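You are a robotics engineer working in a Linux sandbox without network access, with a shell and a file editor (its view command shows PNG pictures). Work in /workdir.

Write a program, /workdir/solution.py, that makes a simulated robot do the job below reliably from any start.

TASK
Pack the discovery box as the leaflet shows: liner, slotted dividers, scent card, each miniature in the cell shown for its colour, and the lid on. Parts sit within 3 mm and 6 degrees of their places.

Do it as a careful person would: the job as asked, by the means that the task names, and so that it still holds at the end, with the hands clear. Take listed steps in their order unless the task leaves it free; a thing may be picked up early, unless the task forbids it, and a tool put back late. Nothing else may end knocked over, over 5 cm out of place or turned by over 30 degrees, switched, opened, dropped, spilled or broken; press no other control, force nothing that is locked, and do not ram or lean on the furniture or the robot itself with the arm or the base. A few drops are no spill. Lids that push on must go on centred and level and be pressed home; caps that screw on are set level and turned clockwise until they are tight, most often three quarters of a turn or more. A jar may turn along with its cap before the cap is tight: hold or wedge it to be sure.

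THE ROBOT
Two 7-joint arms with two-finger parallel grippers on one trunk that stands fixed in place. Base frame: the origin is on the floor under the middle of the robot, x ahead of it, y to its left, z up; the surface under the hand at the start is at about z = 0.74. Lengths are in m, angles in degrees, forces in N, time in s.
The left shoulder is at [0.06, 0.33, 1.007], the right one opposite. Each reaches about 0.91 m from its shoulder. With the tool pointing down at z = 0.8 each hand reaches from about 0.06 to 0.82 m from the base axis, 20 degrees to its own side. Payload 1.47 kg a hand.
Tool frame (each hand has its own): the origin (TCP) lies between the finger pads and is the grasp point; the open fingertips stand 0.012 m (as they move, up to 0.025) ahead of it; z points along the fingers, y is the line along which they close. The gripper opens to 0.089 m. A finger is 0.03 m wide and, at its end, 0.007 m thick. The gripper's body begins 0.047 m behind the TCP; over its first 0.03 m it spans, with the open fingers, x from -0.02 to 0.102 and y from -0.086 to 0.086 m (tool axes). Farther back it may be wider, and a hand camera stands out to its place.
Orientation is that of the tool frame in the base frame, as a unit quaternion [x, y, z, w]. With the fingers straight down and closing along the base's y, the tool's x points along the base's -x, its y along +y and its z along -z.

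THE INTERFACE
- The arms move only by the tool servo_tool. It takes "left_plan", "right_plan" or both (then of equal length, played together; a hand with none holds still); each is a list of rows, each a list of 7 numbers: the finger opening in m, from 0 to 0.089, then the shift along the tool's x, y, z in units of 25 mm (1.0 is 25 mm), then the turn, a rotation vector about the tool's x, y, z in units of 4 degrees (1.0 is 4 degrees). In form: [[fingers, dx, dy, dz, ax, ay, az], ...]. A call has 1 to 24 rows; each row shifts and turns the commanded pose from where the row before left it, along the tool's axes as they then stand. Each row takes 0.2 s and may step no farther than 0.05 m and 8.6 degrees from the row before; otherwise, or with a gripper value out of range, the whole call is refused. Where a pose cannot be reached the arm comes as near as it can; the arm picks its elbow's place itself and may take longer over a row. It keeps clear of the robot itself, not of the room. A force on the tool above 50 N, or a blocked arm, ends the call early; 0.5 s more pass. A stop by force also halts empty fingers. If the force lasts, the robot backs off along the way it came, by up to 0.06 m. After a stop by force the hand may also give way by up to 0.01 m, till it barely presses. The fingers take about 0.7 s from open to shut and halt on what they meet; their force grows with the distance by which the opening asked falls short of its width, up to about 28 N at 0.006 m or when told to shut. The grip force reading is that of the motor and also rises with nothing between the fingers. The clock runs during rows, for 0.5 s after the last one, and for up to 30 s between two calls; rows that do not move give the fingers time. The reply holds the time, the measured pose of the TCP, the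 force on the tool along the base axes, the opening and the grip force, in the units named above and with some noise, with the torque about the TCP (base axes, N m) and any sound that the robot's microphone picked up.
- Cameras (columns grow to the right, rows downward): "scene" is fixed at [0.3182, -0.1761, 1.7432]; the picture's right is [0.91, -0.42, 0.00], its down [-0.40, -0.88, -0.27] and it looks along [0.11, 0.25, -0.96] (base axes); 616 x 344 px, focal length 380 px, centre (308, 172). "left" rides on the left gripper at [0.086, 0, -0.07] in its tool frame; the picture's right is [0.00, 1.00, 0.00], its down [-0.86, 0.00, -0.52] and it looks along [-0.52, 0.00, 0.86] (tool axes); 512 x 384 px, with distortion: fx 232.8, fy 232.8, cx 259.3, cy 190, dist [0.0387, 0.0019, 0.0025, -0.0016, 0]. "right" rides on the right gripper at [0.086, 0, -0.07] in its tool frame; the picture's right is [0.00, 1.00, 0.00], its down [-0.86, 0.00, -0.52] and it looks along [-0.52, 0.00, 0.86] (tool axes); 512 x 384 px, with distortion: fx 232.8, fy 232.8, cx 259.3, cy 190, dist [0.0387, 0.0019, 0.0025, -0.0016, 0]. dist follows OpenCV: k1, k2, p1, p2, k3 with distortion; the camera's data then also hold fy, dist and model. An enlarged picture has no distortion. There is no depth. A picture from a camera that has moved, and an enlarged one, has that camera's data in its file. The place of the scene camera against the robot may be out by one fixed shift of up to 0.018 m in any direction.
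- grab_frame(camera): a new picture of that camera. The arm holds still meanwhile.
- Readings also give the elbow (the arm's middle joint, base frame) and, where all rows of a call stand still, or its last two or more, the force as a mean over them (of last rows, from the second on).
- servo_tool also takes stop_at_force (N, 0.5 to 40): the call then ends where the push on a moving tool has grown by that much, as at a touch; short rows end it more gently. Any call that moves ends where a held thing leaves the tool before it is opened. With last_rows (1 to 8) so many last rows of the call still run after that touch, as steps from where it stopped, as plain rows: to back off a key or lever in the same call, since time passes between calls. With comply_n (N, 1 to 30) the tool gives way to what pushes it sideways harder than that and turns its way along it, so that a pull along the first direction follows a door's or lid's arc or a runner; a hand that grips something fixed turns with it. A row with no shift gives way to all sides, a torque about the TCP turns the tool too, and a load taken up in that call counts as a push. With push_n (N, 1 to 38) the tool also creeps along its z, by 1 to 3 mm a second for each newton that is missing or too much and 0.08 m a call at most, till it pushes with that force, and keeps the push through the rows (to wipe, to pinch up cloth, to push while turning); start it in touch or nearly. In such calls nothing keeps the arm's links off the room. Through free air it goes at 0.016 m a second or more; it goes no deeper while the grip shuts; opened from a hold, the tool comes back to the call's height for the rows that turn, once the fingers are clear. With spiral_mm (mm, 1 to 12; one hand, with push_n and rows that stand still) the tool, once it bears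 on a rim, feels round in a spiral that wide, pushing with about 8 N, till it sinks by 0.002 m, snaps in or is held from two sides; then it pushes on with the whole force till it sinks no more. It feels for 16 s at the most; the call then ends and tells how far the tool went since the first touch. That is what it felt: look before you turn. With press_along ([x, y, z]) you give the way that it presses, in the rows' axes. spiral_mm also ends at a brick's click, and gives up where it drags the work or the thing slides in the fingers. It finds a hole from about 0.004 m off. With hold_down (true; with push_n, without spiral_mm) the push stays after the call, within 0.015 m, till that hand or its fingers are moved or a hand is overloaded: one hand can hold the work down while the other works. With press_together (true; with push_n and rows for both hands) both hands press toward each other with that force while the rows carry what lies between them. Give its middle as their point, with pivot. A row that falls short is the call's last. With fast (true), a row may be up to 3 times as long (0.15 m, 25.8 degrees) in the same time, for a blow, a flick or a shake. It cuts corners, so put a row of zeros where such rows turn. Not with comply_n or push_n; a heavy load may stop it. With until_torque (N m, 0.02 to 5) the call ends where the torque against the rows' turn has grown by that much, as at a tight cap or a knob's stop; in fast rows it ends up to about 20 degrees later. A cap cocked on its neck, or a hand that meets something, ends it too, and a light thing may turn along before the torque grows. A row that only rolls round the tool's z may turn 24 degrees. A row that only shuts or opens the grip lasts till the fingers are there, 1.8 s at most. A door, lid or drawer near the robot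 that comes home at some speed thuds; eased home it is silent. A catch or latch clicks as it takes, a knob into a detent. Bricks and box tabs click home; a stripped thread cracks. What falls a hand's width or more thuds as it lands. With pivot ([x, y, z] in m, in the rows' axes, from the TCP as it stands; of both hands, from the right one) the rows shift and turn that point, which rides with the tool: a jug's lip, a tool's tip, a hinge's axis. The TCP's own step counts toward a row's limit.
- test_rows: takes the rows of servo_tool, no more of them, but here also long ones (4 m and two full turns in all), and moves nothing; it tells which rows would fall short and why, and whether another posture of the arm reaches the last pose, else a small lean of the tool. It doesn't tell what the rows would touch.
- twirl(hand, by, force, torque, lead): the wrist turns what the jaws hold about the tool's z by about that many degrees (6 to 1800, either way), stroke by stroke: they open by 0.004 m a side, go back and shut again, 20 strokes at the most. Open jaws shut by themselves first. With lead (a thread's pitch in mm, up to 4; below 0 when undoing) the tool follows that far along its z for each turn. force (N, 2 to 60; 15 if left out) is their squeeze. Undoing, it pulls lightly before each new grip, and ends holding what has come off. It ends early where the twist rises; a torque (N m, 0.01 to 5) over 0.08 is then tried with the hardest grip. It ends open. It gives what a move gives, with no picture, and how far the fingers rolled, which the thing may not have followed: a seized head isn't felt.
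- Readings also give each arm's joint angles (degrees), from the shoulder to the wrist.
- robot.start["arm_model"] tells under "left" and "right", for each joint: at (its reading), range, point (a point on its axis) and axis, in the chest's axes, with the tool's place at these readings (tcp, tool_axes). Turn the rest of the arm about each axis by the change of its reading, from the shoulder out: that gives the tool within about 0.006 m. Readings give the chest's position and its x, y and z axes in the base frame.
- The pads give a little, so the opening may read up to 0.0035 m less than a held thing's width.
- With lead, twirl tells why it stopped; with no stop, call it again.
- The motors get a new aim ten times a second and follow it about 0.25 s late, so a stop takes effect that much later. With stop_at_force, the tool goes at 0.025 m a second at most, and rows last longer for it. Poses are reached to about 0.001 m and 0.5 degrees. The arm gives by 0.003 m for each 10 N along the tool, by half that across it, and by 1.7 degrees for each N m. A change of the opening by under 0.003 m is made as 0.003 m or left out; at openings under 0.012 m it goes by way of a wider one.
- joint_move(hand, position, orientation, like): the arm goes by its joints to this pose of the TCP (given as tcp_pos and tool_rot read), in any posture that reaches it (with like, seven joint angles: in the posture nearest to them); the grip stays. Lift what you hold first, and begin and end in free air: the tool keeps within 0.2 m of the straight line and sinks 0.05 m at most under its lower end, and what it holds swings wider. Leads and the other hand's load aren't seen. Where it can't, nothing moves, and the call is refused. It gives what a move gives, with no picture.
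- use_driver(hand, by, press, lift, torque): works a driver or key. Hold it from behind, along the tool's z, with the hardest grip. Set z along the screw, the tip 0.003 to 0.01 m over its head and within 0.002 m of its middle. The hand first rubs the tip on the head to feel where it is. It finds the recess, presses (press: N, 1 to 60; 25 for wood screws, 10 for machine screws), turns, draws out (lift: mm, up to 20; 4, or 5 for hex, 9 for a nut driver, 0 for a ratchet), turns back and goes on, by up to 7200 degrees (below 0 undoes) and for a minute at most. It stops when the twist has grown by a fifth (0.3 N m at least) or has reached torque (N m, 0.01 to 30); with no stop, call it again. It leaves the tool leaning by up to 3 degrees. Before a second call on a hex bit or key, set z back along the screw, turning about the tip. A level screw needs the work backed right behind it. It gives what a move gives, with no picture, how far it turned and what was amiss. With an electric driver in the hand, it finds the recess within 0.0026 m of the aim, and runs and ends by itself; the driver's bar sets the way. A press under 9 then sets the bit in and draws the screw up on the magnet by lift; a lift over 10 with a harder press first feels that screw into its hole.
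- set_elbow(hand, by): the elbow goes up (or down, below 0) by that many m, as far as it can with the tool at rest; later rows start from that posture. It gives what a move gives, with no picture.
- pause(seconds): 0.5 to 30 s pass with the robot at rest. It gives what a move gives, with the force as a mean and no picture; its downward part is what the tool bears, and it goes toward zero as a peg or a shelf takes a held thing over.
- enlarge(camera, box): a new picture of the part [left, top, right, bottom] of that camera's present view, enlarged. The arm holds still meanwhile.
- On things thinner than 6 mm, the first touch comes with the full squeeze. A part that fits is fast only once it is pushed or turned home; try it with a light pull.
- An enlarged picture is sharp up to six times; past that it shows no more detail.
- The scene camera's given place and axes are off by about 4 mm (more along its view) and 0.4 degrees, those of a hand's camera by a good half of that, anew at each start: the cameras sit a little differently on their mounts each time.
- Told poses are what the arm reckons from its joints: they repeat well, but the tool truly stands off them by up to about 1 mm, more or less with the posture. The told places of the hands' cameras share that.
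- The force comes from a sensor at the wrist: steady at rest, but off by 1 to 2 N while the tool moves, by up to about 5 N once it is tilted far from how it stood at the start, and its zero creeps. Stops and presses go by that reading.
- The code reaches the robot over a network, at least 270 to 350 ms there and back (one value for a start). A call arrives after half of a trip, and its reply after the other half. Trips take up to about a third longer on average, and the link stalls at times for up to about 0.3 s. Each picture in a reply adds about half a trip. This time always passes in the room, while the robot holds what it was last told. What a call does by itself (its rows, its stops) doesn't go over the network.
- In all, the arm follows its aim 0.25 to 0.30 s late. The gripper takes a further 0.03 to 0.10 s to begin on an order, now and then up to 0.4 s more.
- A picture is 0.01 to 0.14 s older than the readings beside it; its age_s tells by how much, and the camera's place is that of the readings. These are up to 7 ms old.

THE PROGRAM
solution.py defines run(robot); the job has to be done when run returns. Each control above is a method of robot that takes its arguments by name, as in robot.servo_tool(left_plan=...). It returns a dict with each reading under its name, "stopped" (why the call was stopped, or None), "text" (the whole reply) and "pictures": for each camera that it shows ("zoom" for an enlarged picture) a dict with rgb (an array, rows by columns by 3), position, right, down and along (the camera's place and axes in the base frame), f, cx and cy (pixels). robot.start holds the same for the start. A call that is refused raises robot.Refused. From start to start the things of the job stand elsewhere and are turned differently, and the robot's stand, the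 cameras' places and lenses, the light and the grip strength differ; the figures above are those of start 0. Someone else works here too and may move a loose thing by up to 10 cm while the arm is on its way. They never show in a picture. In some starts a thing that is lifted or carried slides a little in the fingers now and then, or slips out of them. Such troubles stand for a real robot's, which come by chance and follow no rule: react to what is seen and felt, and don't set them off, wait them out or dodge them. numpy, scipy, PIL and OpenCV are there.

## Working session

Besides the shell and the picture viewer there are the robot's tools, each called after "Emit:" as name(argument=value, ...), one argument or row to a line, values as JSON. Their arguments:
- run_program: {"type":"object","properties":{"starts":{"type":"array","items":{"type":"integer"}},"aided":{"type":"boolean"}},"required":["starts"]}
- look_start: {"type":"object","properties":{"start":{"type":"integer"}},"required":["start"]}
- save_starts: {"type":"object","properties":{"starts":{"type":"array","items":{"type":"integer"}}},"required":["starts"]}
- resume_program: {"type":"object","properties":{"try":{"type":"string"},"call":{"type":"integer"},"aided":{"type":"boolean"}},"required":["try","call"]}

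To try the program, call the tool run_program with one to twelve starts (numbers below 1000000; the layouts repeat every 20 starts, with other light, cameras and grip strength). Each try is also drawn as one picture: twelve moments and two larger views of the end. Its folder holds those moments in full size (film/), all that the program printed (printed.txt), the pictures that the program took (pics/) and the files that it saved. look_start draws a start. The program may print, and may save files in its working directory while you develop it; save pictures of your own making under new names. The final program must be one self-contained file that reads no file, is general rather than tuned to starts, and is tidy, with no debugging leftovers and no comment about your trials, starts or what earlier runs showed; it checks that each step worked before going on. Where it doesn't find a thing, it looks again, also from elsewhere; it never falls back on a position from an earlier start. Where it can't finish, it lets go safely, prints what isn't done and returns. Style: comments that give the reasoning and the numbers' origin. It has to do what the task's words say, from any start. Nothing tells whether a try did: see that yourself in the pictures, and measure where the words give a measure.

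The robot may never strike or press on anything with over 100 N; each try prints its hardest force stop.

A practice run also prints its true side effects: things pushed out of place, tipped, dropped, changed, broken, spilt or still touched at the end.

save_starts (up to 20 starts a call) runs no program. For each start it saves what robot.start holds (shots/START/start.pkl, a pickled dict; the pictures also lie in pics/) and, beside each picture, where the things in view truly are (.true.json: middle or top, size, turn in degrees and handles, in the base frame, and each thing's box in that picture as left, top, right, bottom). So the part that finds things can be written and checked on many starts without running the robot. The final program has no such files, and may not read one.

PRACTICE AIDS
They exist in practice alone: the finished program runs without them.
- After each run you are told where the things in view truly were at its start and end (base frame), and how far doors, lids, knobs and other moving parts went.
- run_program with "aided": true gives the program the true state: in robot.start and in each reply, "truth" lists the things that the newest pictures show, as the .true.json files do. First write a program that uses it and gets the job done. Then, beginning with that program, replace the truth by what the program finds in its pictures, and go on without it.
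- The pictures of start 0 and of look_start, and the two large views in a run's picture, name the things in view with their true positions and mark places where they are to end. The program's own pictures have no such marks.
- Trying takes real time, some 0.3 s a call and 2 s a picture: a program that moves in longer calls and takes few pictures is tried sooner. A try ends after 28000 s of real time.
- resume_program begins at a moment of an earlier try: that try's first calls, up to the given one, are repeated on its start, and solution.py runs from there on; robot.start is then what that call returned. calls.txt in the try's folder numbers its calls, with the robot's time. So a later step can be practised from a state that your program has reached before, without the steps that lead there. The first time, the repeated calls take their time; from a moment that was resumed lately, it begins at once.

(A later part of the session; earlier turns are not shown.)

```bash
cd /workdir && sed -n 520,1078p src/e_job.py
```

```text
                @cache
                def from_spot(x, y):
                    return 2 + cheapest(self.direct_plans(thing, upright(x, y, TABLE), seat))[0]
                plans += self.relay_plans(
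                    thing, [(lean / 50, grip) for lean in shape.leans for grip in shape.grips(lean)],
                    [[np.eye(4)]], lambda place: from_spot(*place[:2, 3]))
        cost, *plan = cheapest(plans)
        if cost == np.inf:
            raise Lost(f"the {thing.name} is out of reach")
        return plan

    def likely_arms(self, thing, seat):
        """The arms, the one that will probably take the thing first."""
        plans = list(self.direct_plans(thing, thing.pose, seat))
        return sorted(self.arms, key=lambda arm: min(
            [cost for cost, by, _ in plans if by is arm]
            + [9 + np.linalg.norm(thing.pose[:3, 3] - arm.shoulder)]))


# ---------------------------------------------------------------- a card that has fallen flat
# It cannot be pinched by its edges. It is pushed along until it stands out over the edge of the
# rack or the table, and there a finger gets under it.

# At this slant the gripper's body clears the table, and at this gap the upper finger the card.
SCOOP_SLANT, SCOOP_GAP = 48, 28
SCOOP_GRIPS = [upright(yaw=side) @ CARD.pinch((x, 0, z), 0, lean) @ upright(yaw=turn)
               for x, z, lean in ((0, 46, 0), (26, 46, 0), (0, 12, 180), (32, 12, 180),
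                                  (30.5, 12, 90), (30.5, 29, 90), (30.5, 46, 90))
               for side in (0, 180) for turn in (0, 180)]  # each 12 over one of its edges


def lies_flat(thing):
    """Whether it is the card, and so flat that no hand could lie along it."""
    return thing.shape is CARD and abs(thing.pose[2, 2]) < 0.47


def scoop_poses(T, grip):
    """The hand stands ready, slides its lower finger 15 under the edge of the card at T with 4 to
    spare, and lifts that edge round the far one until the card lies along the pads."""
    tool = T @ grip
    near, axis = apply(tool, (0, 0, finger_tip(1) - 12)), unit(np.cross(Z, tool[:3, 2]))
    rise = SCOOP_SLANT + np.degrees(np.arcsin(tool[2, 2]))
    under = pose(near, rise * axis) @ pose(-near) @ tool @ upright(z=3)
    aside = (SCOOP_GAP / 2 - 4) * np.cross(under[:3, 2], axis)
    across = 2 * (apply(T, CARD.extent.mean(0)) - near) @ tool[:3, 2] * tool[:3, 2]
    poses = [pose((1 - t) * aside + across - apply(pose(turn=t * rise * axis), across)) @ under
             for t in np.linspace(0, 1, 8)]
    return [poses[0] @ upright(z=-28), *poses]


class Stroke:
    """A push with the flat of the shut fingers against one edge of the card, in steps of 5 and in
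    a level frame at the card's middle. Set 22 off the middle (`side` 1 or -1), the 30 wide
    fingers steer it round a bend of radius 80."""
    rim = np.array([(x, y, 0) for x in np.linspace(-1, 1, 9) for y in np.linspace(-1, 1, 7)
                    if max(abs(x), abs(y)) == 1]) * (CARD.length / 2, CARD.height / 2, 0)

    def __init__(self, heading, side):
        turn, half = upright(yaw=heading), (CARD.height if heading % 180 else CARD.length) / 2
        pivot = turn @ upright(0, -80 * side)
        self.motions = np.array([pivot @ upright(way * (not side), yaw=-side * np.degrees(way / 80))
                                 @ inverse(pivot) for way in range(0, 151, 5)])
        self.run_up = turn @ upright(-4) @ inverse(turn)
        self.tool = turn @ tool_down((-half - 7.5, 22 * side, finger_tip(0)), 90)
        tips = [(-half - back, 22 * side + y, 0) for back in (2, 11, 20) for y in (-15, 0, 15)]
        # The card's middle, the pushed point, the fingertips and the card's rim
        points = [(0, 0, 0), *apply(turn, [(-half, 22 * side, 0), *tips]), *self.rim]
        self.points = np.array([apply(motion, points) for motion in self.motions])


STROKES = [Stroke(heading, side) for side in (0, -1, 1) for heading in range(0, 360, 90)]


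class Relief:
    """How high things stand over the table, blurred so that they tell from 4 away. What is higher
    than the rack counts as wider, since the hand widens upward."""

    def __init__(self, table, things):
        chart = TableMap([], *WORKPLACE)
        heights = np.where(table.inset(chart.points) > 0, 0, 99)
        heights[chart.points[..., 0] < table.corners()[:, 0].min() + 5] = 0  # the free edge
        for thing in things:
            top = thing.corners()[:, 2].max() - TABLE
            inside = thing.inset(chart.points) > -np.clip((top - 22) / 4, 0, 20)
            heights = np.maximum(heights, inside * top)
        self.heights = ndimage.uniform_filter(heights, (5, 5))

    def at(self, points):
        columns, rows = np.moveaxis((points[..., :2] - WORKPLACE[0]) / TableMap.cell + 0.5, -1, 0).astype(int)
        return self.heights.flat[np.ravel_multi_index((rows, columns), self.heights.shape, "clip")]

    def allows(self, stroke, starts):
        """For each start and step, whether the stroke gets that far. The card must not get deeper
        into what is higher than it, and the fingers keep to one floor, from which they reach it."""
        heights = self.at(stroke.points[..., :2] @ starts[:, None, :2, :2].swapaxes(2, 3)
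                          + starts[:, None, None, :2, 3])
        level, floor = heights[:, :1, 0], heights[..., 2:11].max(2)
        overlap = np.maximum(heights[..., 11:] - level[..., None], 0).sum(2)
        return np.logical_and.accumulate(
            (overlap < 1.1 * np.minimum.accumulate(overlap, 1) + 0.3) & (abs(floor - floor[:, :1]) < 0.7)
            & (level - 3 < floor) & (floor < heights[..., :2].max(2) + 0.5), 1)

    def routes(self, start, support, most):
        """Ways to bring the card's middle to between 7 and 12 from its support's edge by at most
        so many strokes. A route is a list of (stroke, the card's poses during it). The search goes
        on from the 100 poses that promise the fewest strokes to the table's front."""
        waiting, seen = [(0, start, [])], np.zeros((90, 90, 18, 2), bool)
        for _ in range(10 * most):
            waiting.sort(key=lambda option: option[0])
            batch, waiting = waiting[:100], waiting[100:]
            starts = np.array([T for _, T, _ in batch]).reshape(-1, 4, 4)
            for stroke in STROKES:
                poses = starts[:, None] @ stroke.motions
                inset = support.inset(poses[..., :3, 3])
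                # Poses within 14 mm and 10 degrees of each other count as one.
                heading = np.degrees(np.arctan2(poses[..., 1, 0], poses[..., 0, 0]))
                keys = np.dstack([poses[..., :2, 3] // 14, heading // 10, inset < 12]).astype(int)
                keys %= seen.shape
                fresh = self.allows(stroke, starts) & (inset > 7) & ~seen[tuple(keys.T)].T
                for k, step in np.argwhere(fresh):
                    if step and not seen[tuple(keys[k, step])]:
                        seen[tuple(keys[k, step])] = True
                        end, route = poses[k, step].copy(), [*batch[k][2], (stroke, starts[k], step)]
                        if len(route) < most:
                            waiting.append((len(route) + end[0, 3] / 120, end, route))
                        if inset[k, step] < 12:
                            yield [(leg, T @ leg.motions[:steps + 1]) for leg, T, steps in route]


class CardPlanner(Planner):
    def scoops(self, T, things, room):
        """Ways to scoop up the card from T with this much room, as (cost, arm, grip, poses)."""
        for grip in SCOOP_GRIPS:
            poses = scoop_poses(T, grip)
            hand = np.vstack([apply(poses[k], hand_points(SCOOP_GAP)) for k in (0, 1, -1)])
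            if all(thing.distance(hand) > room for thing in things):
                for arm in self.arms:
                    cost = self.strain(arm, poses[0]) + self.strain(arm, poses[1])
                    if cost < np.inf:
                        yield cost + (not CARD.suits(grip)), arm, grip, poses

    def pushes(self, stroke, poses):
        """Ways to make a stroke, as (cost, arm, tool poses)."""
        for arm, turn in itertools.product(self.arms, (0, 180)):
            tools = [T @ stroke.tool @ upright(yaw=turn) for T in (poses[0] @ stroke.run_up, *poses)]
            yield self.strain(arm, tools[0]) + self.strain(arm, tools[-1]), arm, tools

    def route(self, things, most):
        """The easiest of the first few routes among the things to where the card can be scooped
        up, or None. Its first stroke is at the height of the floor under the fingers."""
        T, middle = self.card.pose, self.card.middle
        start = upright(*middle, np.degrees(np.arctan2(T[1, 0], T[0, 0])))
        support = self.rack if self.rack.inset(middle) > 0 else self.table
        relief, options = Relief(self.table, things), []
        for route in relief.routes(start, support, most):
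            cost = cheapest(self.scoops(route[-1][1][-1] @ inverse(start) @ T, [support, *things], 4))[0]
            if cost < np.inf:
                cost += sum(2 + cheapest(self.pushes(*leg))[0] for leg in route)
            options += [(cost, route)] if cost < np.inf else []
            if len(options) == 6:
                break
        if not options:
            return None
        stroke, poses = (route := cheapest(options)[1])[0]
        poses[:, 2, 3] = TABLE + relief.at(apply(start, stroke.points[0, 2:11])).max()
        return route


# ---------------------------------------------------------------- the job

# The seats leave 0.5 to 1 of play, about what the arm errs by: where it is blocked, try beside.
# The camera is least sure along the tool's x, so that way comes first.
NUDGES = np.array([(0, 0), (0, 0), (-0.8, 0), (0.8, 0), (0, 0.8), (0, -0.8), (-1.6, 0), (1.6, 0),
                   (1.2, 1.2), (-1.2, -1.2), (1.2, -1.2), (-1.2, 1.2)])


class Packer(CardPlanner):
    def pick(self, arm, thing, grip):
        """Come down with the fingers 4.5 clear on each side, shut them and lift."""
        T, width = thing.pose @ grip, thing.shape.span(grip)
        up = unit(Z - T[2, 1] * T[:3, 1])  # as near to the vertical as the pads allow
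        top = max(thing.corners()[:, 2].max(), TABLE + 62)  # nothing else stands higher than that
        hover = max(top + 8 - apply(T, hand_points(OPEN if width > 50 else width))[:, 2].min(), 20)
        self.go(arm, pose(hover * up) @ T, opening=width + 9)
        thing.settled, thing.taken_from = False, thing.pose
        beyond = thing.shape.beyond(grip)
        if arm.feel_to(T, 4, 2.5) > 2:
            arm.mishaps.append(T)
            arm.move(pose(hover * up) @ T)
            raise Trouble(f"the fingers met something above the {thing.name}")
        if beyond:
            arm.feel_to(T @ pose((0, 0, beyond)), 2, 0.6)
        arm.grip(0)
        if not -3.5 < arm.gap - width < 1.5 or arm.gap < 0.5:
            arm.grip(max(arm.gap, width) + 8)
            arm.move(pose(hover * up) @ T)
            raise Trouble(f"the fingers missed the {thing.name}")
        # The pads centre and square it; only the hand's error along them stays.
        error = inverse(arm.pose) @ T
        arm.take(thing, pose(error[:3, 3] * (1, 0, 1), turn_of(error) * Y) @ inverse(grip))
        if arm.feel_to(raised(arm.aim, 20), 10, 4):
            raise Trouble(f"the {thing.name} did not come free")

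    def hand_over(self, giver, seat):
        """Pass a plate to the other hand for a better grip. Returns that arm."""
        thing, shape = giver.load, giver.load.shape
        taker, = (arm for arm in self.arms if arm is not giver)
        self.go(giver, raised(giver.aim, max(CARRY - giver.aim[2, 3], 0)))
        if giver.load_width > 20:  # held by its edges it may have tipped, and its face shows well
            view = giver.picture(thing.corners(8))
            thing.pose = fit([view], shape, thing.pose, (1.5, 0.5, 1.5, 8, 3, 0.5),
                             giver.pose @ pose((0, 0, finger_tip(giver.gap)))).pose
            if slots_show([view], shape, thing.pose) < -0.1:
                thing.pose = thing.pose @ shape.upside_down
        cost, *poses = cheapest(self.meetings(giver, taker, seat))
        if cost == np.inf:
            raise Trouble(f"the other hand has no room to take the {thing.name}")
        self.go(giver, poses[0])
        T = giver.pose @ inverse(poses[0]) @ poses[1]
        grip, ready = inverse(thing.pose) @ T, T @ pose((0, 0, -45))
        taker.mishaps.append(T)
        self.travel(taker, ready, opening=16)
        if taker.feel_to(T, 3, 2.5) < 2:
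            taker.grip(0)
        if not 0.5 < taker.gap < 4:
            taker.grip(16)
            taker.move(ready)
            giver.grip(0)
            raise Trouble(f"the {taker.side} hand missed the {thing.name}")
        taker.mishaps.pop()
        giver.let_go(taker)
        taker.take(thing, inverse(grip))
        giver.grip(giver.gap + 10)
        giver.move(giver.aim @ pose((0, 0, -60)))
        return taker

    def release(self, arm, carrier):
        arm.let_go(carrier)
        arm.grip(arm.gap + 6.5)
        arm.move(raised(arm.aim, 30))

    def set_down(self, arm, place):
        thing = arm.load

        def at(height):
            return raised(place, height) @ inverse(thing.local)
        self.go(arm, at(70))
        if arm.feel_to(at(16), 4, 4):  # it may hang lower than is known, but not by that much
            arm.move(at(70))
            self.bare = self.bare[np.linalg.norm(self.bare - place[:3, 3], axis=1) > 70]
            raise Trouble(f"the spot for the {thing.name} is not free")
        arm.feel_to(at(-8), 3, 1)
        self.release(arm, None)
        thing.pose, thing.settled = place, tilt_of(place) < 1

    def put_aside(self, arm):
        """Set the load down, the way it hangs, on whatever free spot the hand reaches, or else
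        where it came from."""
        thing, grip = arm.load, inverse(arm.load.local)
        attitudes = [np.eye(4)]
        if isinstance(thing.shape, Miniature):
            attitudes += [thing.shape.lying @ upright(yaw=90 * k) for k in range(4)]
        places = [(self.effort(arm, thing, place, grip) + tilt_of(place) / 30, place)
                  for spot in self.free_spots(thing, 12) for heading in range(0, 360, 30)
                  for place in upright(*spot, heading) @ attitudes]
        self.set_down(arm, cheapest(places + [(20, thing.taken_from)])[1])

    def shove(self, stroke, poses):
        """Make a stroke. The fingers feel for the floor and then aim 0.8 below it, which keeps
        them from riding over the card's 1 high edge."""
        _, arm, tools = cheapest(self.pushes(stroke, poses))
        self.go(arm, raised(tools[0], 65), opening=0)
        if not arm.feel_to(raised(tools[0], 10), 4, 4):
            arm.settle()
            arm.feel_to(raised(tools[0], -4), 2, 0.7)
        height = arm.pose[2, 3] - tools[0][2, 3]
        if height < 2.5:
            arm.play([raised(T, height - 0.8) for T in (tools[0], *tools)], stop_at_force=15)
            self.card.pose = arm.pose @ inverse(raised(tools[1], height)) @ self.card.pose
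        else:
            arm.mishaps.append(tools[0])
        arm.move(raised(arm.aim, 65))

    def scoop(self, arm, grip, poses):
        """Returns whether the hand has got the card. The fingers shut as the lift begins, or the
        card would slide down the lower pad."""
        self.go(arm, raised(poses[0], 60), opening=SCOOP_GAP)
        if not arm.feel_to(poses[0], 4, 4) and arm.feel_to(poses[1], 3, 2) < 2:
            arm.play(poses[2:], opening=0)
        if 0.5 < arm.gap < 3:
            arm.take(self.card, inverse(grip))
        else:
            print("The fingers did not get under the scent card.")
            arm.mishaps.append(poses[1])
            arm.move(arm.aim @ upright(z=-28))
        arm.move(raised(arm.aim, 40))
        return arm.load is not None

    def measure_flat_card(self):
        """It may be up to 20 from where it was meant to go."""
        views, T = self.look_round(self.card.middle, 220, 85, 2), self.card.pose
        result = fit(views, CARD, T, (8, 1, 8, 1.5, 7, 1.5), T @ upright(z=CARD.height / 2))
        if result.matched < 0.75:
            raise Trouble("the scent card has not gone where it was pushed")
        self.card.pose = result.pose

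    def clear_away(self, thing):
        """Move a miniature or the lid to a free spot."""
        (self.locate if thing is self.lid else self.locate_miniature)(thing, self.arms)
        cost, arm, grip = cheapest((self.effort(arm, thing, thing.pose, grip) + lean / 50, arm, grip)
                                   for arm in self.arms for lean in thing.shape.leans
                                   for grip in thing.shape.grips(lean))
        if cost == np.inf:
            raise Lost(f"the {thing.name} is in the way and out of reach")
        self.pick(arm, thing, grip)
        self.put_aside(arm)

    def rescue_card(self):
        """Get the card from lying flat into a hand. Returns that arm."""
        # The cameras are calibrated by now, so a new chart is good to 2.
        chart = TableMap(self.overview(), *WORKPLACE)
        self.table = Thing("table", *chart.slab("wood", True, 42, 0))
        beside_box = self.on_table(chart.points) & (self.box.inset(chart.points) < 0)
        mat = Thing("mat", *chart.slab("mat", beside_box, 18, 2))
        fixed, movable = [self.rack, mat, self.box, self.leaflet], [self.lid, *self.miniatures.values()]
        for thing in movable:
            self.spot(thing, chart, self.things[:5], thing.shape.turns)
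        for _ in range(15):
            cost, *scoop = cheapest(self.scoops(self.card.pose, [self.table, *fixed, *movable], 2))
            if cost < np.inf:
                if self.scoop(*scoop):
                    return scoop[0]
            elif route := self.route(fixed + movable, 5) or self.route(fixed, 9):
                track = np.vstack([apply(T, stroke.points[0]) for stroke, poses in route for T in poses])
                self.bare = self.bare[spatial.distance.cdist(self.bare, track).min(1) > 60]
                blocking = max(movable, key=lambda thing: thing.inset(track).max())
                if blocking.inset(track).max() > -8:
                    self.clear_away(blocking)
                    continue
                self.shove(*route[0])
            else:
                break
            self.measure_flat_card()
        raise Lost("the scent card lies flat and cannot be pushed to an edge")

    def line_up(self, arm, seat, doubtful):
        """Hover over the seat and measure both it and the load. Returns the seat as it is used."""
        thing, shape = arm.load, arm.load.shape
        for _ in range(3):
            cost, turned = self.best_seat(arm, shape, inverse(thing.local), seat)
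            if cost == np.inf:
                raise Trouble(f"the seat of the {thing.name} is out of this hand's reach")

            def hover():  # 10 over the card's top
                foot = self.base.pose @ turned
                return raised(foot, TABLE + 72 - foot[2, 3]) @ inverse(thing.local)
            self.go(arm, hover() @ pose(shape.peek))
            arm.settle()
            view = self.measure_base(arm)
            if view:
                self.measure_held(arm, view if shape.wide else self.view_of_load(arm), doubtful)
                arm.move(hover())
                return turned
            self.locate(self.base, self.arms)
        raise Trouble(f"the {self.base.name} does not show under the {thing.name}")

    def lower(self, arm, home):
        """Feel down along the seat's own axis; a box with one corner on the mat leans by over a
        degree. Returns how far above home the load has stopped."""
        shape, axis = arm.load.shape, self.base.pose[:3, 2]
        stop = shape.stop_short(inverse(arm.load.local))

        def at(height):
            return pose(height * axis) @ home

        def height():
            return (arm.pose[:3, 3] - home[:3, 3]) @ axis

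        def tipped(unloaded):
            """If only the liner's far wall meets the rim, 1.6 N tip it in the fingers. That is too
            little for a stop, but shows in the mean force at rest."""
            arm.settle()
            return arm.force[2] - unloaded[2] > 1
        arm.move(at(shape.mouth + 10))
        arm.settle()
        unloaded = arm.force
        if arm.feel_to(at(shape.mouth - 6), 4, 0.8) or (arm.load is self.liner and tipped(unloaded)):
            return height()
        if arm.feel_to(at(max(stop, 4)), 5, 2) < 1.5:
            for force in (shape.push, shape.push + 3):
                if height() > stop + 2:
                    arm.feel_to(at(stop or -6), force, 0.7)
        return height()

    def insert(self, arm, seat):
        """Set the load into its seat, and let go if it has got there."""
        thing, shape = arm.load, arm.load.shape
        for attempt, nudge in enumerate(NUDGES * (1.5 if shape.wide else 1)):
            turned = self.line_up(arm, seat, doubtful=attempt > 1)
            height = self.lower(arm, self.base.pose @ turned @ inverse(thing.local) @ upright(*nudge))
            # What is well in is pushed the rest of the way: if it were wedged, pulling it out
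            # would lift its seat. The mat lies 4 under the box's floor, so without a floor the
            # box has been moved.
            if -3 < height < max(shape.loose, 2.5) and (shape.wide or self.measure_base(arm)):
                self.release(arm, self.base)
                thing.local = turned
                if shape.loose and height > 2:
                    self.press(arm, thing, height)
                return
            # A slide in the fingers runs nearly along the camera's line of sight and is easily
            # missed, but where the load has met the rim or the floor tells how low it hangs.
            slid = height - shape.mouth if height > shape.mouth - 3.5 else height if height < 14 else 0
            thing.pose = raised(thing.pose, -slid)
            arm.feel_to(pose((shape.mouth + 10 + slid - height) * self.base.pose[:3, 2]) @ arm.aim, 10, 4)
        raise Trouble(f"the {thing.name} does not go in")

    def press(self, arm, thing, height):
        """Push a thing home with shut fingers, harder if it stays more than 2 proud."""
        grip = min(thing.shape.grips(0), key=lambda grip: sum(difference(thing.pose @ grip, arm.aim)))
        T = raised(thing.pose @ grip, thing.shape.reach_down(grip))
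        for force in (5, 10, 15):
            arm.move(raised(T, height + 12), opening=0)
            arm.feel_to(raised(T, -6), force, 1)
            height = arm.pose[2, 3] - T[2, 3]
            arm.move(raised(T, height + 30))
            if height < 2:
                break
        if not -3 < height < 15:  # it is not in its seat, or only loosely
            thing.ride_on(None)
            raise Trouble(f"the {thing.name} has not gone home")
        if height > 2.5:
            raise Lost(f"the {thing.name} is stuck {height:.0f} mm proud")

    def is_seated(self, shape, T, seat):
        """Whether T is within 2.5 mm and 5 degrees of a seat, one way round or another."""
        return any(is_near(T, self.base.pose @ seat @ upright(yaw=turn), 2.5, 5)
                   for turn in range(0, 360, 360 // shape.symmetry))

    def fetch(self, thing, seat):
        """Find a thing and take it, with a grip that will do for its seat. Returns the arm, or
        None if the thing is found in its seat."""
        for _ in range(5):
            arms = self.likely_arms(thing, seat)
            if thing.carrier is self.rack:
                self.locate_in_rack(thing, arms)
            elif isinstance(thing.shape, Miniature):
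                self.locate_miniature(thing, arms)
            elif thing.settled and thing not in self.plates:
                self.locate(thing, arms)
            else:
                self.locate_fallen(thing, seat)
            if self.is_seated(thing.shape, thing.pose, seat):
                thing.ride_on(self.base)
                return None
            if lies_flat(thing):
                return self.rescue_card()
            arm, grip, place = self.plan(thing, seat)
            self.pick(arm, thing, grip)
            if place is None:
                return arm
            self.set_down(arm, place)
        raise Trouble(f"the {thing.name} gives no grip that suits its seat")

    def pack(self, thing, seat):
        """Fetch a thing and set it into its seat, starting afresh after each trouble."""
        for _ in range(8):
            try:
                for arm in self.arms:
                    if arm.load and arm.load not in self.plates:
                        self.put_aside(arm)
                arm = thing.carrier if thing.carrier in self.arms else self.fetch(thing, seat)
                for _ in range(2):
                    if arm and thing in self.plates and not thing.shape.suits(inverse(thing.local)):
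                        arm = self.hand_over(arm, seat)
                if arm:
                    self.insert(arm, seat)
                return
            except Lost:
                raise
            except Trouble as trouble:
                print(f"Trouble: {trouble}.")
        raise Lost(f"the {thing.name} could not be packed")

    def prepare(self):
        """Find everything, read the leaflet and calibrate. Returns the cells' colours."""
        for arm in self.arms[::-1]:
            self.park(arm)
        if self.survey() and self.survey(40) and (missing := self.survey(-40)):
            raise Lost(f"not found: {', '.join(missing)}")
        colours = insist(self.read_leaflet)
        for arm in self.arms[::-1]:
            insist(self.calibrate, arm)
        return colours

    def check_cells(self, colours):
        """Look into the box and pack again any miniature whose cap does not show in its cell."""
        views = self.look_round(self.liner.middle + 30 * Z, 230, 70, 3)
        for colour, cell in zip(colours, CELLS):
            thing = self.miniatures[colour]
            if cap_shows(views, colour, thing.pose) < 0.5:
                print(f"The {thing.name} does not show in its cell; looking again.")
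                thing.ride_on(None)
                self.pack(thing, upright(*cell))

    def pack_level(self, thing, seat):
        """Pack the liner or the lid and look at it. Either only gets down and lies level if all
        its walls have gone past the rim below, and then it is centred to 1."""
        self.pack(thing, seat)
        result = fit(self.look_round(thing.middle, 250, 85, 2), thing.shape, thing.pose, thing.shape.spread)
        off = inverse(self.base.pose @ seat) @ result.pose
        if result.matched < 0.75 or not -4 < off[2, 3] < 2 or tilt_of(off) > 2:
            thing.ride_on(None)
            raise Trouble(f"the {thing.name} does not show in its place")

    def work(self):
        colours = self.prepare()
        insist(self.locate, self.box, self.arms)
        # The box takes the liner either way round; the card's side goes where it is easy to reach.
        seats = [upright(yaw=yaw) @ upright(0, -Liner.offset, Box.floor) for yaw in (0, 180)]
        insist(self.pack_level, self.liner, min(seats, key=lambda seat: min(
            self.strain(self.left, self.box.pose @ seat @ upright(0, 56) @ grip)
            for grip in CARD.grips(0))))
        # From now on the liner is what is measured, and the box goes with it.
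        self.liner.ride_on(None)
        self.box.ride_on(self.liner)
        self.base = self.liner
        half = Liner.pitch / 2
        seats = (upright(0, half), upright(0, -half), upright(half, yaw=90), upright(-half, yaw=90),
                 upright(0, np.mean(Liner.pocket)))
        for plate, seat in zip(self.plates, seats):
            self.pack(plate, seat)
        for colour, cell in zip(colours, CELLS):
            self.pack(self.miniatures[colour], upright(*cell))
        self.check_cells(colours)
        insist(self.pack_level, self.lid, upright(0, Liner.offset, Box.height - Box.floor))

    def unpacked(self):
        liner = [] if self.base is self.liner else [self.liner]
        return liner + [thing for thing in (*self.plates, *self.miniatures.values(), self.lid)
                        if thing.carrier is not self.liner]

    def withdraw(self):
        """Leave with empty hands, well clear of everything."""
        for arm in sorted(self.arms, key=lambda arm: not arm.load):
            with contextlib.suppress(Trouble):
                if arm.load:
                    insist(self.put_aside, arm)
                self.park(arm)


def run(robot):
    packer = Packer(robot)
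    try:
        packer.work()
        print("The box is packed and closed.")
    except (Trouble, robot.Refused) as trouble:
        names = ", ".join(thing.name for thing in packer.unpacked())
        print(f"Not done: {trouble}." + (f" Not packed: {names}." if names else ""))
    packer.withdraw()
```

```bash
cd /workdir && cat src/c_vision.py
```

```text
# ---------------------------------------------------------------- pictures and outline fitting

# Mixes of R, G, B, of which the best counts. "maroon" and "yellow" are near zero on wood, so
# shadows barely show in them. "black" is for dark grey against wood, white or maroon.
CHANNEL_MIX = {"light": [(0, 0.3, 0.7)], "maroon": [(1, -1.3, 0)], "yellow": [(0.5, 0.5, -1.6)],
               "black": [(-0.8, -0.2, 0), (-1, 1, 0)]}
CHANNELS = [*CHANNEL_MIX, "any"]

# Hue, half its range, and the ranges of saturation and of brightness (wood is 1), as measured
# in pictures balanced on the table's wood. The first nine are the miniatures' colours.
COLOURS = {
    "red": (2, 10, 0.42, 2, 0.62, 9), "orange": (24, 8, 0.52, 2, 0.7, 9),
    "yellow": (45, 8, 0.52, 2, 0.7, 9), "green": (112, 28, 0.24, 2, 0.4, 9),
    "teal": (180, 22, 0.26, 2, 0.45, 9), "blue": (228, 18, 0.3, 2, 0.45, 9),
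    "purple": (272, 24, 0.24, 2, 0.4, 9), "pink": (337, 16, 0.2, 0.5, 0.78, 9),
    "white": (0, 360, -1, 0.17, 0.8, 9),
    "maroon": (352, 18, 0.17, 2, 0.2, 0.95), "gold": (40, 10, 0.52, 2, 0.3, 9),
    "black": (0, 360, -1, 2, -1, 0.42), "charcoal": (0, 360, -1, 0.35, -1, 0.44),
    "wood": (35, 10, 0.22, 0.5, 0.55, 9), "mat": (0, 360, -1, 0.15, 0.35, 0.75)}
SCENTS = list(COLOURS)[:9]
WOOD = np.array([1, 0.85, 0.64])  # its colour where paper comes out neutral


def wood_in(rgb):
    """The colour that the table's wood has in a wide picture, or None if it shows too little."""
    hue, saturation, value = cv2.split(cv2.cvtColor(rgb.astype(np.float32) / 255, cv2.COLOR_RGB2HSV))
    wooden = (abs(hue - 40) < 13) & (abs(saturation - 0.4) < 0.15) & (value > 0.3)
    return np.median(rgb[wooden], 0) if wooden.mean() > 0.05 else None


class View:
    """A picture without distortion, with the pose of its camera and the solids that are known
    to stand in the way."""

    def __init__(self, picture, mount_error=np.eye(4), solids=(), wood=180 * WOOD):
        self.rgb = picture["rgb"]
        self.focal = np.array([picture["f"], picture.get("fy", picture["f"])], float)
        self.centre = np.array([picture["cx"], picture["cy"]], float)
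        if picture.get("dist") is not None:
            K = np.array([[self.focal[0], 0, self.centre[0]], [0, self.focal[1], self.centre[1]],
                          [0, 0, 1]])
            self.rgb = cv2.undistort(self.rgb, K, np.array(picture["dist"], float))
        axes = np.column_stack([picture[k] for k in ("right", "down", "along")])
        self.told = pose(1000 * np.array(picture["position"]),
                         np.degrees(Rotation.from_matrix(axes).as_rotvec()))
        self.pose = self.told @ mount_error
        self.solids, self.wood = list(solids), wood
        self.smooth = cv2.GaussianBlur(self.rgb.astype(np.float32), (0, 0), 0.6)
        self.image = self.smooth * (180 / max(float(np.percentile(self.smooth.max(2), 85)), 20))

    @property
    def eye(self):
        return self.pose[:3, 3]

    def project(self, points):
        c = apply(inverse(self.pose), points)
        return c[..., :2] / np.maximum(c[..., 2:], 1) * self.focal + self.centre

    def inside(self, pixels, margin=0):
        size = np.array(self.rgb.shape[1::-1])
        return np.all((pixels >= margin) & (pixels <= size - 1 - margin), axis=-1)

    def sample(self, image, points):
        """The image's values at an array (rows x columns x 3) of points."""
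        return cv2.remap(image, self.project(points).astype(np.float32), None, cv2.INTER_LINEAR)

    @cached_property
    def open(self):
        """1 where the picture shows the room rather than the hand or what it holds."""
        return cv2.erode(self.unhidden(self.solids), np.ones((5, 5)))

    def unhidden(self, solids):
        """1 where the picture shows none of the solids."""
        height, width = self.rgb.shape[:2]
        pixels = np.dstack(np.meshgrid(np.arange(1, width, 3), np.arange(1, height, 3)))
        rays = np.dstack([(pixels - self.centre) / self.focal, np.ones(pixels.shape[:2])])
        free = ~hidden(apply(self.pose, 600 * rays.reshape(-1, 3)), self.eye, solids)
        free = cv2.resize(free.reshape(rays.shape[:2]).astype(np.float32), (width, height))
        return cv2.erode(free * self.rgb.any(2), np.ones((3, 3)))

    @cached_property
    def hsv(self):
        return cv2.cvtColor((self.smooth * WOOD / self.wood).astype(np.float32), cv2.COLOR_RGB2HSV)


def likeness(hsv, colour, shaded=False):
    """From 0 to 1, how well pixels have a colour; the borders of its ranges are soft. The ranges
    are for faces that look up; `shaded` lets in flanks too, except where they would be just grey."""
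    middle, reach, palest, deepest, darkest, lightest = COLOURS[colour]
    darkest *= 1 if not shaded else 0.75 if colour == "white" else 0.4
    hue, saturation, value = np.moveaxis(hsv, -1, 0)
    margins = [(reach - abs(wrap(hue - middle))) / 4, (saturation - palest) / 0.08,
               (deepest - saturation) / 0.08, (value - darkest) / 0.1, (lightest - value) / 0.1]
    return np.clip(np.minimum.reduce(margins) + 0.5, 0, 1).astype(np.float32)


class TableMap:
    """Views laid over each other on a level grid, to spot things by their colour patterns."""
    cell = 2.0

    def __init__(self, views, low, high):
        self.views, self.layers = views, {}
        x, y = np.meshgrid(*(np.arange(a, b, self.cell) for a, b in zip(low, high)))
        self.points = np.dstack([x, y, np.full(x.shape, TABLE)])

    def layer(self, colour, height):
        """In what share of the views the points at this height have the colour."""
        if (colour, height) not in self.layers:
            points, total, seen = self.points + height * Z, 0, 0
            for view in self.views:
                # Glare pales what is seen from straight above, and flat views smear it.
                slope = np.linalg.norm((points - view.eye)[..., :2], axis=2) / (view.eye[2] - TABLE)
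                weight = np.interp(slope, (0.1, 0.3, 1, 1.5), (0.3, 1, 1, 0))
                weight *= view.sample(view.open, points)
                total += weight * view.sample(likeness(view.hsv, colour), points)
                seen += weight
            self.layers[colour, height] = (total / np.maximum(seen, 0.2)).astype(np.float32)
        return self.layers[colour, height]

    def slab(self, colour, allowed, width, top):
        """The rectangle round all stretches of a colour that have this width, as (shape, pose)."""
        wide = ndimage.binary_opening((self.layer(colour, 0) > 0.7) & allowed,
                                      np.ones(2 * [int(width / self.cell)]))
        middle, size, yaw = cv2.minAreaRect(self.points[wide][:, :2].astype(np.float32))
        return Slab(size), upright(*middle, TABLE + top, yaw)

    def spot(self, shape, allowed, turns):
        """The pose where the shape's pattern fits best, and its score: about 1 for a clear find."""
        reach = np.ceil((np.abs(shape.extent[:, 0]).max() * 1.2 + 35) / self.cell)
        x, y = np.meshgrid(*2 * [np.arange(-reach, reach + 1) * self.cell])
        best = (None, -np.inf)
        for yaw in turns:
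            cos, sin = np.cos(np.radians(yaw)), np.sin(np.radians(yaw))
            kernels = {}
            for weight, colour, height, region in shape.pattern:
                mask = region(cos * x + sin * y, cos * y - sin * x)
                kernels[colour, height] = kernels.get((colour, height), 0) + weight * mask / mask.sum()
            score = sum(cv2.filter2D(self.layer(*key), -1, kernel) for key, kernel in kernels.items())
            score[~allowed] = -np.inf
            cell = np.unravel_index(score.argmax(), score.shape)
            if score[cell] > best[1]:
                best = (upright(*self.points[cell], yaw), score[cell])
        return best


class Edges:
    """The visible edge samples of a shape at pose T in one view, and the contrast that the
    picture shows across each of them, up to `reach` mm to either side."""

    def __init__(self, view, shape, T, reach):
        table = np.array(shape.outline(apply(inverse(T), view.eye))).reshape(-1, 12)
        points = apply(T, table[:, :3])
        along, inward = table[:, 3:6] @ T[:3, :3].T, table[:, 6:9] @ T[:3, :3].T
        across = unit(np.cross(along, points - view.eye))
        across *= np.where(np.sum(across * inward, 1) < 0, -1, 1)[:, None]
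        points -= across * table[:, 11:]
        solids = view.solids + [(T, solid) for solid in shape.solids]
        keep = view.inside(view.project(points), 4) & ~hidden(points, view.eye, solids)
        self.points, self.across, table = points[keep], across[keep], table[keep]
        self.view, self.count = view, int(keep.sum())
        if not self.count:
            return
        self.pixel = np.median(apply(inverse(view.pose), self.points)[:, 2]) / view.focal[0]
        self.step = self.pixel / 2
        half = int(reach / self.step) + 4
        self.offsets = np.arange(-half + 1, half) * self.step
        line = self.points[:, None] + np.outer(np.arange(-half, half + 1), self.step)[None] \
            * self.across[:, None]
        profile = sum(view.sample(view.image, line + k * self.pixel * along[keep][:, None])
                      for k in (-1.5, 0, 1.5)) / 3
        slope = profile[:, 2:] - profile[:, :-2]
        self.contrast = np.linalg.norm(slope, axis=2) / 1.7
        for index, mixes in enumerate(CHANNEL_MIX.values()):
            rows = table[:, 9] == index
            self.contrast[rows] = (slope[rows] @ np.transpose(mixes)).max(2) * table[rows, 10:11]

    def rates(self, pivot):
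        """How far each sample moves across its edge per mm and degree of motion about `pivot`."""
        turn = np.radians(np.cross(self.points - pivot[:3, 3], self.across))
        return np.hstack([self.across @ pivot[:3, :3], turn @ pivot[:3, :3]])

    def votes(self, blur):
        """Contrast squashed to 0..1, so that no strong stray edge outvotes several true ones."""
        strength = np.maximum(self.contrast, 0)
        votes = ndimage.maximum_filter1d(strength / (strength + 8), 1 + 2 * int(blur / self.step), 1)
        return ndimage.gaussian_filter1d(votes, max(0.5 * blur / self.step, 0.5), 1)

    def nearest(self, reach):
        """Offset to each sample's best edge, and whether it stands out from the grain."""
        c = self.contrast
        peak = np.zeros(c.shape, bool)
        peak[:, 1:-1] = (c[:, 1:-1] >= c[:, 2:]) & (c[:, 1:-1] > c[:, :-2]) & (c[:, 1:-1] > 2.5)
        merit = peak * np.sqrt(np.abs(c)) * np.exp(-(self.offsets / reach) ** 2)
        j = np.clip(merit.argmax(1), 1, c.shape[1] - 2)
        rows = np.arange(self.count)
        left, top, right = c[rows, j - 1], c[rows, j], c[rows, j + 1]
        fine = np.clip(0.5 * (left - right) / np.minimum(left - 2 * top + right, -1e-6), -1, 1)
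        return self.offsets[j] + fine * self.step, peak[rows, j]


class Fit:
    """A fitted pose; `matched` is the share of the outline that lies on edges in the pictures."""

    def __init__(self, T, matched=0.0, count=0):
        self.pose, self.matched, self.count = T, matched, count
        self.merit = matched * count / (count + 20)  # a few samples match too easily


def moved_about(pivot, motion):
    return pivot @ pose(motion[:3], motion[3:]) @ inverse(pivot)


def search_grid(views, shape, T, pivot, spread):
    """The best start for a fit, from a grid over the three least certain freedoms."""
    seen = [e for e in (Edges(view, shape, T, 0) for view in views) if e.count]
    if not seen:
        return T
    lever = np.percentile(np.abs(np.vstack([e.rates(pivot) for e in seen])), 85, axis=0)
    span = 2.5 * spread * lever
    blur = max(span.max() / 10, 0.4)
    axes = [np.zeros(1)] * 6
    for k in np.argsort(-span)[:3]:
        axes[k] = np.linspace(-2.5, 2.5, 1 + 2 * int(np.ceil(1.5 * span[k] / blur))) * spread[k]
    grid = np.array(list(itertools.product(*axes)))
    score = np.zeros(len(grid))
    for edges in (Edges(e.view, shape, T, 2.5 * span.max() + 1) for e in seen):
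        votes = edges.votes(blur)
        for rates, row in zip(edges.rates(pivot), votes):
            score += np.interp(grid @ rates, edges.offsets, row, left=0, right=0)
    score *= 1 - 0.01 * np.sum((grid / spread) ** 2, 1)
    return moved_about(pivot, grid[score.argmax()]) @ T


def refine(views, shape, T, guess, spread, pivot):
    """Pull the outline from T onto the nearest edges, with ever shorter reach."""
    for reach in (2.0, 1.4, 1.0, 0.7, 0.5, 0.5):
        rates, offsets, scales, count = [], [], [], 0
        for view in views:
            scale = max(reach, 2 * np.linalg.norm(T[:3, 3] - view.eye) / view.focal[0])
            edges = Edges(view, shape, T, 1.5 * scale)
            count += edges.count
            if edges.count:
                offset, found = edges.nearest(scale)
                rates.append(edges.rates(pivot)[found])
                offsets.append(offset[found])
                scales.append(np.full(found.sum(), scale))
        if count < 8:
            return Fit(guess)
        J, offset, scale = np.vstack(rates), np.concatenate(offsets), np.concatenate(scales)
        so_far = inverse(pivot) @ T @ inverse(guess) @ pivot
        state, motion = np.r_[so_far[:3, 3], turn_of(so_far)], np.zeros(6)
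        for _ in range(4):
            # Neighbouring samples err together, so each counts as good to 0.7 only.
            weight = 1 / (0.7 * (1 + (2 * (offset - J @ motion) / scale) ** 2)) ** 2
            motion = np.linalg.solve(J.T @ (J * weight[:, None]) + np.diag(spread ** -2.0),
                                     J.T @ (weight * offset) - state / spread ** 2)
        T = moved_about(pivot, motion) @ T
    return Fit(T, np.sum(np.abs(offset - J @ motion) < 0.6 * scale) / count, count / len(views))


def fit(views, shape, guess, spread, pivot=None, thorough=True):
    """Fit a shape's outline to the views. `spread` is how far (one sigma, in shift and turn about
    `pivot`) the true pose may be from the guess."""
    spread = np.array(spread, float)
    pivot = guess if pivot is None else pivot
    best = refine(views, shape, search_grid(views, shape, guess, pivot, spread), guess, spread, pivot)
    # A rim has two edges, and a side may have caught on the wrong one: shake it loose.
    for shake in np.vstack([np.diag(spread), -np.diag(spread)]) * 2:
        if thorough and best.matched < 0.95:
            other = refine(views, shape, moved_about(pivot, shake) @ best.pose, guess, spread, pivot)
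            best = other if other.merit > best.merit + 0.02 else best
    return best


def fit_turned(views, shape, guesses, spread, pivot=None):
    """The best fit from several guesses."""
    rough = max((fit(views, shape, guess, spread, pivot, thorough=False) for guess in guesses),
                key=lambda result: result.merit)
    return fit(views, shape, rough.pose, spread, pivot)


def fit_mount(views, shape, guess):
    """The offset of the camera that took the views of a thing on the table or the mat, and the
    thing's place; None if they disagree. Each view alone puts the thing off by that offset,
    turned as the camera was."""
    alone = [fit([view], shape, guess, (3, 3, 3, 1, 1, 1.5)) for view in views]
    good = [(view, result.pose) for view, result in zip(views, alone) if result.matched > 0.8]
    if len(good) < 4:
        return None
    # Least squares for the place and the offset; each equation is divided by its sigma.
    rows = [np.hstack([np.eye(3), -view.pose[:3, :3]]) for view, _ in good]
    rows = np.vstack(rows + [np.eye(6)[3:] / 3.5, np.eye(6)[2:3] / 0.7])
    values = np.concatenate([T[:3, 3] for _, T in good] + [np.zeros(3), [(TABLE + 1) / 0.7]])
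    solution = np.linalg.lstsq(rows, values, rcond=None)[0]
    if np.abs(rows @ solution - values)[:-4].max() > 2:
        return None
    return pose(solution[3:]), upright(*solution[:3], yaw_of(good[0][1]))


def colours_drawn(view, plan):
    """The cells' colours in the leaflet's drawing round the pose `plan`; None if they are unclear.
    The drawing has the card at the top, and the box is its only wide, closed dark frame."""
    x, z = np.meshgrid(*2 * [np.arange(-58, 58, 0.25)])
    sheet = view.sample(view.smooth, apply(plan, np.dstack([x, 0 * x, z])))
    paper = np.percentile(sheet, 65, (0, 1))
    box = ndimage.minimum_filter(ndimage.binary_fill_holes(sheet[..., 1] < 0.55 * paper[1]), 81)
    if not box.any():
        return None
    low, high = np.argwhere(box).min(0) - 40, np.argwhere(box).max(0) + 40
    dots = (low + high + (np.array(CELLS) - (0, Liner.offset))[:, ::-1] / Box.half[::-1] * (high - low)) / 2
    rgb = np.array([sheet[i - 5:i + 6, j - 5:j + 6].mean((0, 1)) for i, j in dots.astype(int)])
    hsv = cv2.cvtColor((1.2 * rgb[None] / paper).astype(np.float32), cv2.COLOR_RGB2HSV)[0]
    match = np.array([likeness(hsv, colour) for colour in SCENTS]).T
    cells, colours = optimize.linear_sum_assignment(-match)
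    return [SCENTS[k] for k in colours] if np.sort(match[cells, colours])[1] > 0.5 else None


def colour_blobs(views, colour, points):
    """For a solid grid of points 3 apart, how well the views agree on a small blob of a colour."""
    shares, seen = [], 0
    flat = points.reshape(len(points), -1, 3)
    for view in views:
        open_ = view.sample(view.open, flat)
        shares.append(open_ * view.sample(likeness(view.hsv, colour), flat) + 0.3 * (1 - open_))
        seen += open_
    hull = (np.prod(shares, 0) ** (2 / len(views)) * (seen > 1.5)).reshape(points.shape[:3])
    return ndimage.gaussian_filter(hull, 2.5) - 1.5 * ndimage.gaussian_filter(hull, 8)


def cap_shows(views, colour, T):
    """From 0 to 1, how well the two best views show a colour where the cap of a miniature at T
    would be; glare or the card may spoil a third."""
    points = apply(T, [list(itertools.product((-3, 3), (-3, 3), (48, 54)))])
    shares = [view.sample(likeness(view.hsv, colour, True), points).mean() for view in views]
    return sum(sorted(shares)[-2:]) / 2


class Patch:
    """The colours that a view shows round a point, at 2 mm a pixel."""
    grid = np.dstack(np.meshgrid(*2 * [np.arange(-40, 41)]))

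    def __init__(self, view, point, colour):
        self.toward = unit(view.eye - point)
        right = unit(np.cross(self.toward, view.pose[:3, 1]))
        self.axes = np.column_stack([right, np.cross(self.toward, right)]) / 2
        points = point + self.grid @ (4 * self.axes.T)
        self.open = view.sample(view.open, points)
        self.layers = [self.open * view.sample(likeness(view.hsv, c, True), points)
                       for c in (colour, "white")]

    def scores(self, shape, R, shifts):
        """How well the shape, turned by R and with its middle so shifted, explains the patch."""
        masks = np.zeros((3, 49, 49), np.float32)  # its colour, white, and all of it
        toward = self.toward @ R
        faces = sorted(shape.faces, key=lambda face: face[2].mean(0) @ toward)
        for layer, normal, corners in faces:
            # Glass that is seen at a flat angle mirrors the table instead of showing the core.
            weight = 1 if normal is None else np.clip((normal @ toward - 0.3) / 0.4, 0, 1)
            pixels = 16 * (24 + (corners - shape.middle * Z) @ R.T @ self.axes)
            hull = cv2.convexHull(pixels.astype(np.int32))
            for k, mask in enumerate(masks):
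                if weight or k == 2:
                    cv2.fillConvexPoly(mask, hull, float(k == 2 or weight * (k == layer)), shift=4)
        halo = cv2.dilate(masks[2], np.ones((7, 7))) - masks[2]
        score = (cv2.filter2D(self.layers[0], -1, masks[0] - 0.5 * halo)
                 + cv2.filter2D(self.layers[1], -1, 1.5 * masks[1])
                 - cv2.filter2D(self.open, -1, 0.35 * (masks[0] + 1.5 * masks[1])))
        return ndimage.map_coordinates(score, (40 + shifts @ self.axes).T[::-1], order=1)


def fit_fallen(views, shape, point):
    """Fit a miniature in any attitude within 30 of a point. Its colours, tried in all attitudes
    about 15 degrees apart, give the likeliest poses; its edges decide between them."""
    patches = [Patch(view, point, shape.colour) for view in views]
    shifts = np.array(list(itertools.product(np.arange(-30, 31, 3.0), repeat=3)))
    shifts = shifts[shifts[:, 2] + point[2] > TABLE + shape.half - 3]
    found = []
    for tilt, roll in itertools.product((0, 20, 40, 60, 75, 90, 105, 125, 150, 180), (0, 30, 60)):
        for heading in np.linspace(0, 360, int(24 * np.sin(np.radians(tilt))) + 1, endpoint=False):
            T = upright(yaw=heading) @ pose(turn=(0, tilt, 0)) @ upright(yaw=roll)
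            score = sum(patch.scores(shape, T[:3, :3], shifts) for patch in patches)
            level = tilt == 0 or (tilt, roll) == (90, 0)
            found.append((-score.max() * (1.1 if level else 1),
                          pose(point + shifts[score.argmax()]) @ T @ upright(z=-shape.middle)))
    # From above, its colours hardly tell how a standing one is turned.
    standing = [found[0][1] @ upright(yaw=turn) for turn in shape.guesses]
    fits = [fit_turned(views, shape, standing, (2, 2, 2, 1.5, 1.5, 5), found[0][1] @ upright(z=45))]
    fits += [fit(views, shape, T, (1.5, 1.5, 1.5, 5, 5, 8), T @ upright(z=25), thorough=rank < 3)
             for rank, (_, T) in enumerate(sorted(found, key=lambda option: option[0])[:8])]
    best = max(fits[1:], key=lambda result: result.merit)
    best = fit(views, shape, best.pose, (1, 1, 1, 3, 3, 4), best.pose @ upright(z=25))
    return best if best.merit > fits[0].merit + 0.05 else fits[0]


class ColourSpace:
    """A solid grid that tells how well the views agree on a colour at each point: up to 0.4 for
    it and down to -0.6 against it. A view has no say where the `things` hide the point, and none
    in favour where the colour may be theirs or lie beyond what is `on_table`."""

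    def __init__(self, views, middle, radius, cell, things, on_table):
        self.views, self.cell, self.things, self.layers = views, cell, things, {}
        self.low = np.r_[middle[:2] - radius, TABLE - 2.5 * cell]
        axes = map(np.arange, self.low, (*middle[:2] + radius, TABLE + 110), 3 * [cell])
        self.points = np.stack(np.meshgrid(*axes, indexing="ij"), -1)
        self.solids = [solid for thing in things for solid in thing.solids()]
        flat = self.points.reshape(-1, 3)
        self.clear = [~hidden(flat, view.eye, self.solids) for view in views]
        self.plain = [on_table(view.eye + (flat - view.eye) * (TABLE - view.eye[2])
                               / (flat[:, 2:] - view.eye[2])) for view in views]
        self.free = (flat[:, 2] > TABLE - cell) & on_table(flat)
        for T, (low, high) in self.solids:
            local = apply(inverse(T), flat)
            self.free &= np.maximum(low - local, local - high).max(1) > -1.5

    def layer(self, colour):
        if colour not in self.layers:
            alike = [(thing.pose, solid + [[-1], [1]]) for thing in self.things
                     if colour in thing.shape.colours for solid in thing.shape.bulk]
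            rows, total = self.points.reshape(len(self.points), -1, 3), 0
            for view, clear, plain in zip(self.views, self.clear, self.plain):
                shown, telling, like = (view.sample(image, rows).ravel() for image in (
                    view.open, view.unhidden(alike), likeness(view.hsv, colour, colour != "white")))
                total += clear * shown * np.minimum(like - 0.6, 0.4 * plain * telling)
            self.layers[colour] = np.where(self.free, total / len(self.views), -0.6)
        return self.layers[colour]

    def agreement(self, colour, points):
        """The mean over the last axis of an array of points."""
        cells = np.moveaxis(((points - self.low) / self.cell + 0.5).astype(int), -1, 0)
        return self.layer(colour)[np.ravel_multi_index(cells, self.points.shape[:3], "clip")].mean(-1)

    def search(self, shape, apart):
        """The likeliest poses of a shape that lie `apart`, the best first. Random attitudes are
        hung on points of its first colour; the best then climb by ever smaller random steps."""
        def rate(R, places):
            score = sum(weight * self.agreement(colour, (marks - middle) @ R.swapaxes(1, 2) + places[:, None])
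                        for weight, colour, marks in shape.marks)
            return np.where(R[:, 2, 2] < shape.least_upright, -1, score)
        chance, middle = np.random.default_rng(0), shape.extent.mean(0)
        _, colour, marks = shape.marks[0]
        odds = np.maximum(self.layer(colour), 1e-3) ** 2
        R = Rotation.from_quat(chance.normal(size=(60000, 4))).as_matrix()
        places = (chance.choice(self.points.reshape(-1, 3), len(R), p=odds / odds.sum())
                  - np.einsum("nij,nj->ni", R, chance.choice(marks, len(R)) - middle))
        best = np.argsort(-rate(R, places))[:200]
        for step in np.geomspace(10, 1, 25):
            steps = chance.normal(0, step, (200 * 40, 6)) * (chance.random((200 * 40, 6)) < 0.5)
            steps[::40] = 0
            R = np.repeat(R[best], 40, 0) @ Rotation.from_rotvec(np.radians(steps[:, 3:])).as_matrix()
            places = np.repeat(places[best], 40, 0) + steps[:, :3]
            scores = rate(R, places)
            best = scores.reshape(200, 40).argmax(1) + 40 * np.arange(200)
        chosen = []
        for k in best[np.argsort(-scores[best])]:
            if all(np.linalg.norm(places[k] - places[j]) > apart for j in chosen):
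                chosen.append(k)
        return [pose(places[k], turn_of(R[k])) @ pose(-middle) for k in chosen]


def fit_loose(space, shape, seeds):
    """Fit a shape in any attitude, from where its colours put it and from the seeds: places where
    it may well stand although little of its colour would show. Other things have such edges too,
    so the colour counts toward the merit."""
    views, middle, (_, colour, marks) = space.views, pose(shape.extent.mean(0)), shape.marks[0]
    starts = [*seeds, *space.search(shape, 5)[:8]]
    twins = [thing for thing in space.things if thing.shape is shape]
    for view in views:
        view.solids = view.solids + space.solids

    def attempt(T, spread, thorough):
        result = fit(views, shape, T, spread, T @ middle, thorough)
        points = apply(result.pose, marks)
        expected = any(is_near(result.pose, seed, 10, 10) for seed in seeds)
        result.merit += 0.6 * max(space.agreement(colour, points), 0.2 if expected else -1)
        if any(np.median([twin.distance(point) for point in points]) < 3 for twin in twins):
            result.merit = 0
        return result
    best = max((attempt(T @ upright(yaw=turn), (3.5, 2, 2, 5, 2, 2), False)
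                for T in starts for turn in shape.guesses), key=lambda result: result.merit)
    return max(best, attempt(best.pose, (1.5, 1, 1, 3, 1, 1), True), key=lambda result: result.merit)


def slots_show(views, shape, T):
    """How clearly the slots show in a divider at T: above zero if they are where they belong,
    below if they are in its other half."""
    total = 0
    for view, half in itertools.product(views, (-1, 1)):
        heights = shape.height / 2 + half * shape.slotted * np.arange(3, 15.0)
        lines = apply(T, [[(x + dx, 0, z) for dx in np.arange(-4, 4.1, 1)]
                          for x in (-Liner.pitch / 2, Liner.pitch / 2) for z in heights])
        rgb = view.sample(view.image, lines)
        sides = (rgb[:, :1] + rgb[:, -1:]) / 2
        contrast = (np.linalg.norm(rgb[:, 3:6] - sides, axis=2).max(1)
                    - np.linalg.norm(rgb[:, 0] - sides[:, 0], axis=1))
        shown = view.inside(view.project(lines[:, 4]), 8) & ~hidden(lines[:, 4], view.eye, view.solids)
        facing = abs(unit(view.eye - T[:3, 3]) @ T[:3, 1])
        total += half * facing * np.mean(shown * np.clip(contrast / 10 - 1, -0.5, 1))
    return total


def heading_shows(views, T):
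    """The same for the card, which has a heading 5 to 11 under its top on both faces. Seen square
    on, that line is 25 to 30 % darker than the paper beside it, the small print at most 15 %."""
    total = 0
    for view, half in itertools.product(views, (-1, 1)):
        heights = CARD.height / 2 + half * np.arange(16, 28)
        lines = apply(T, [[(x, 0, z) for x in range(-24, 25, 2)] for z in heights])
        green = view.sample(view.image, lines)[..., 1].mean(1)
        darkest = 2 + green[2:8].argmin()
        ink = 1 - green[darkest] / max(min(green[:darkest].max(), green[darkest:].max()), 1)
        shown = view.inside(view.project(lines[4]), 2) & ~hidden(lines[4], view.eye, view.solids)
        facing = abs(unit(view.eye - T[:3, 3]) @ T[:3, 1])
        total += half * facing * shown.mean() * (min(ink, 0.3) - 0.2 * facing)
    return total
```

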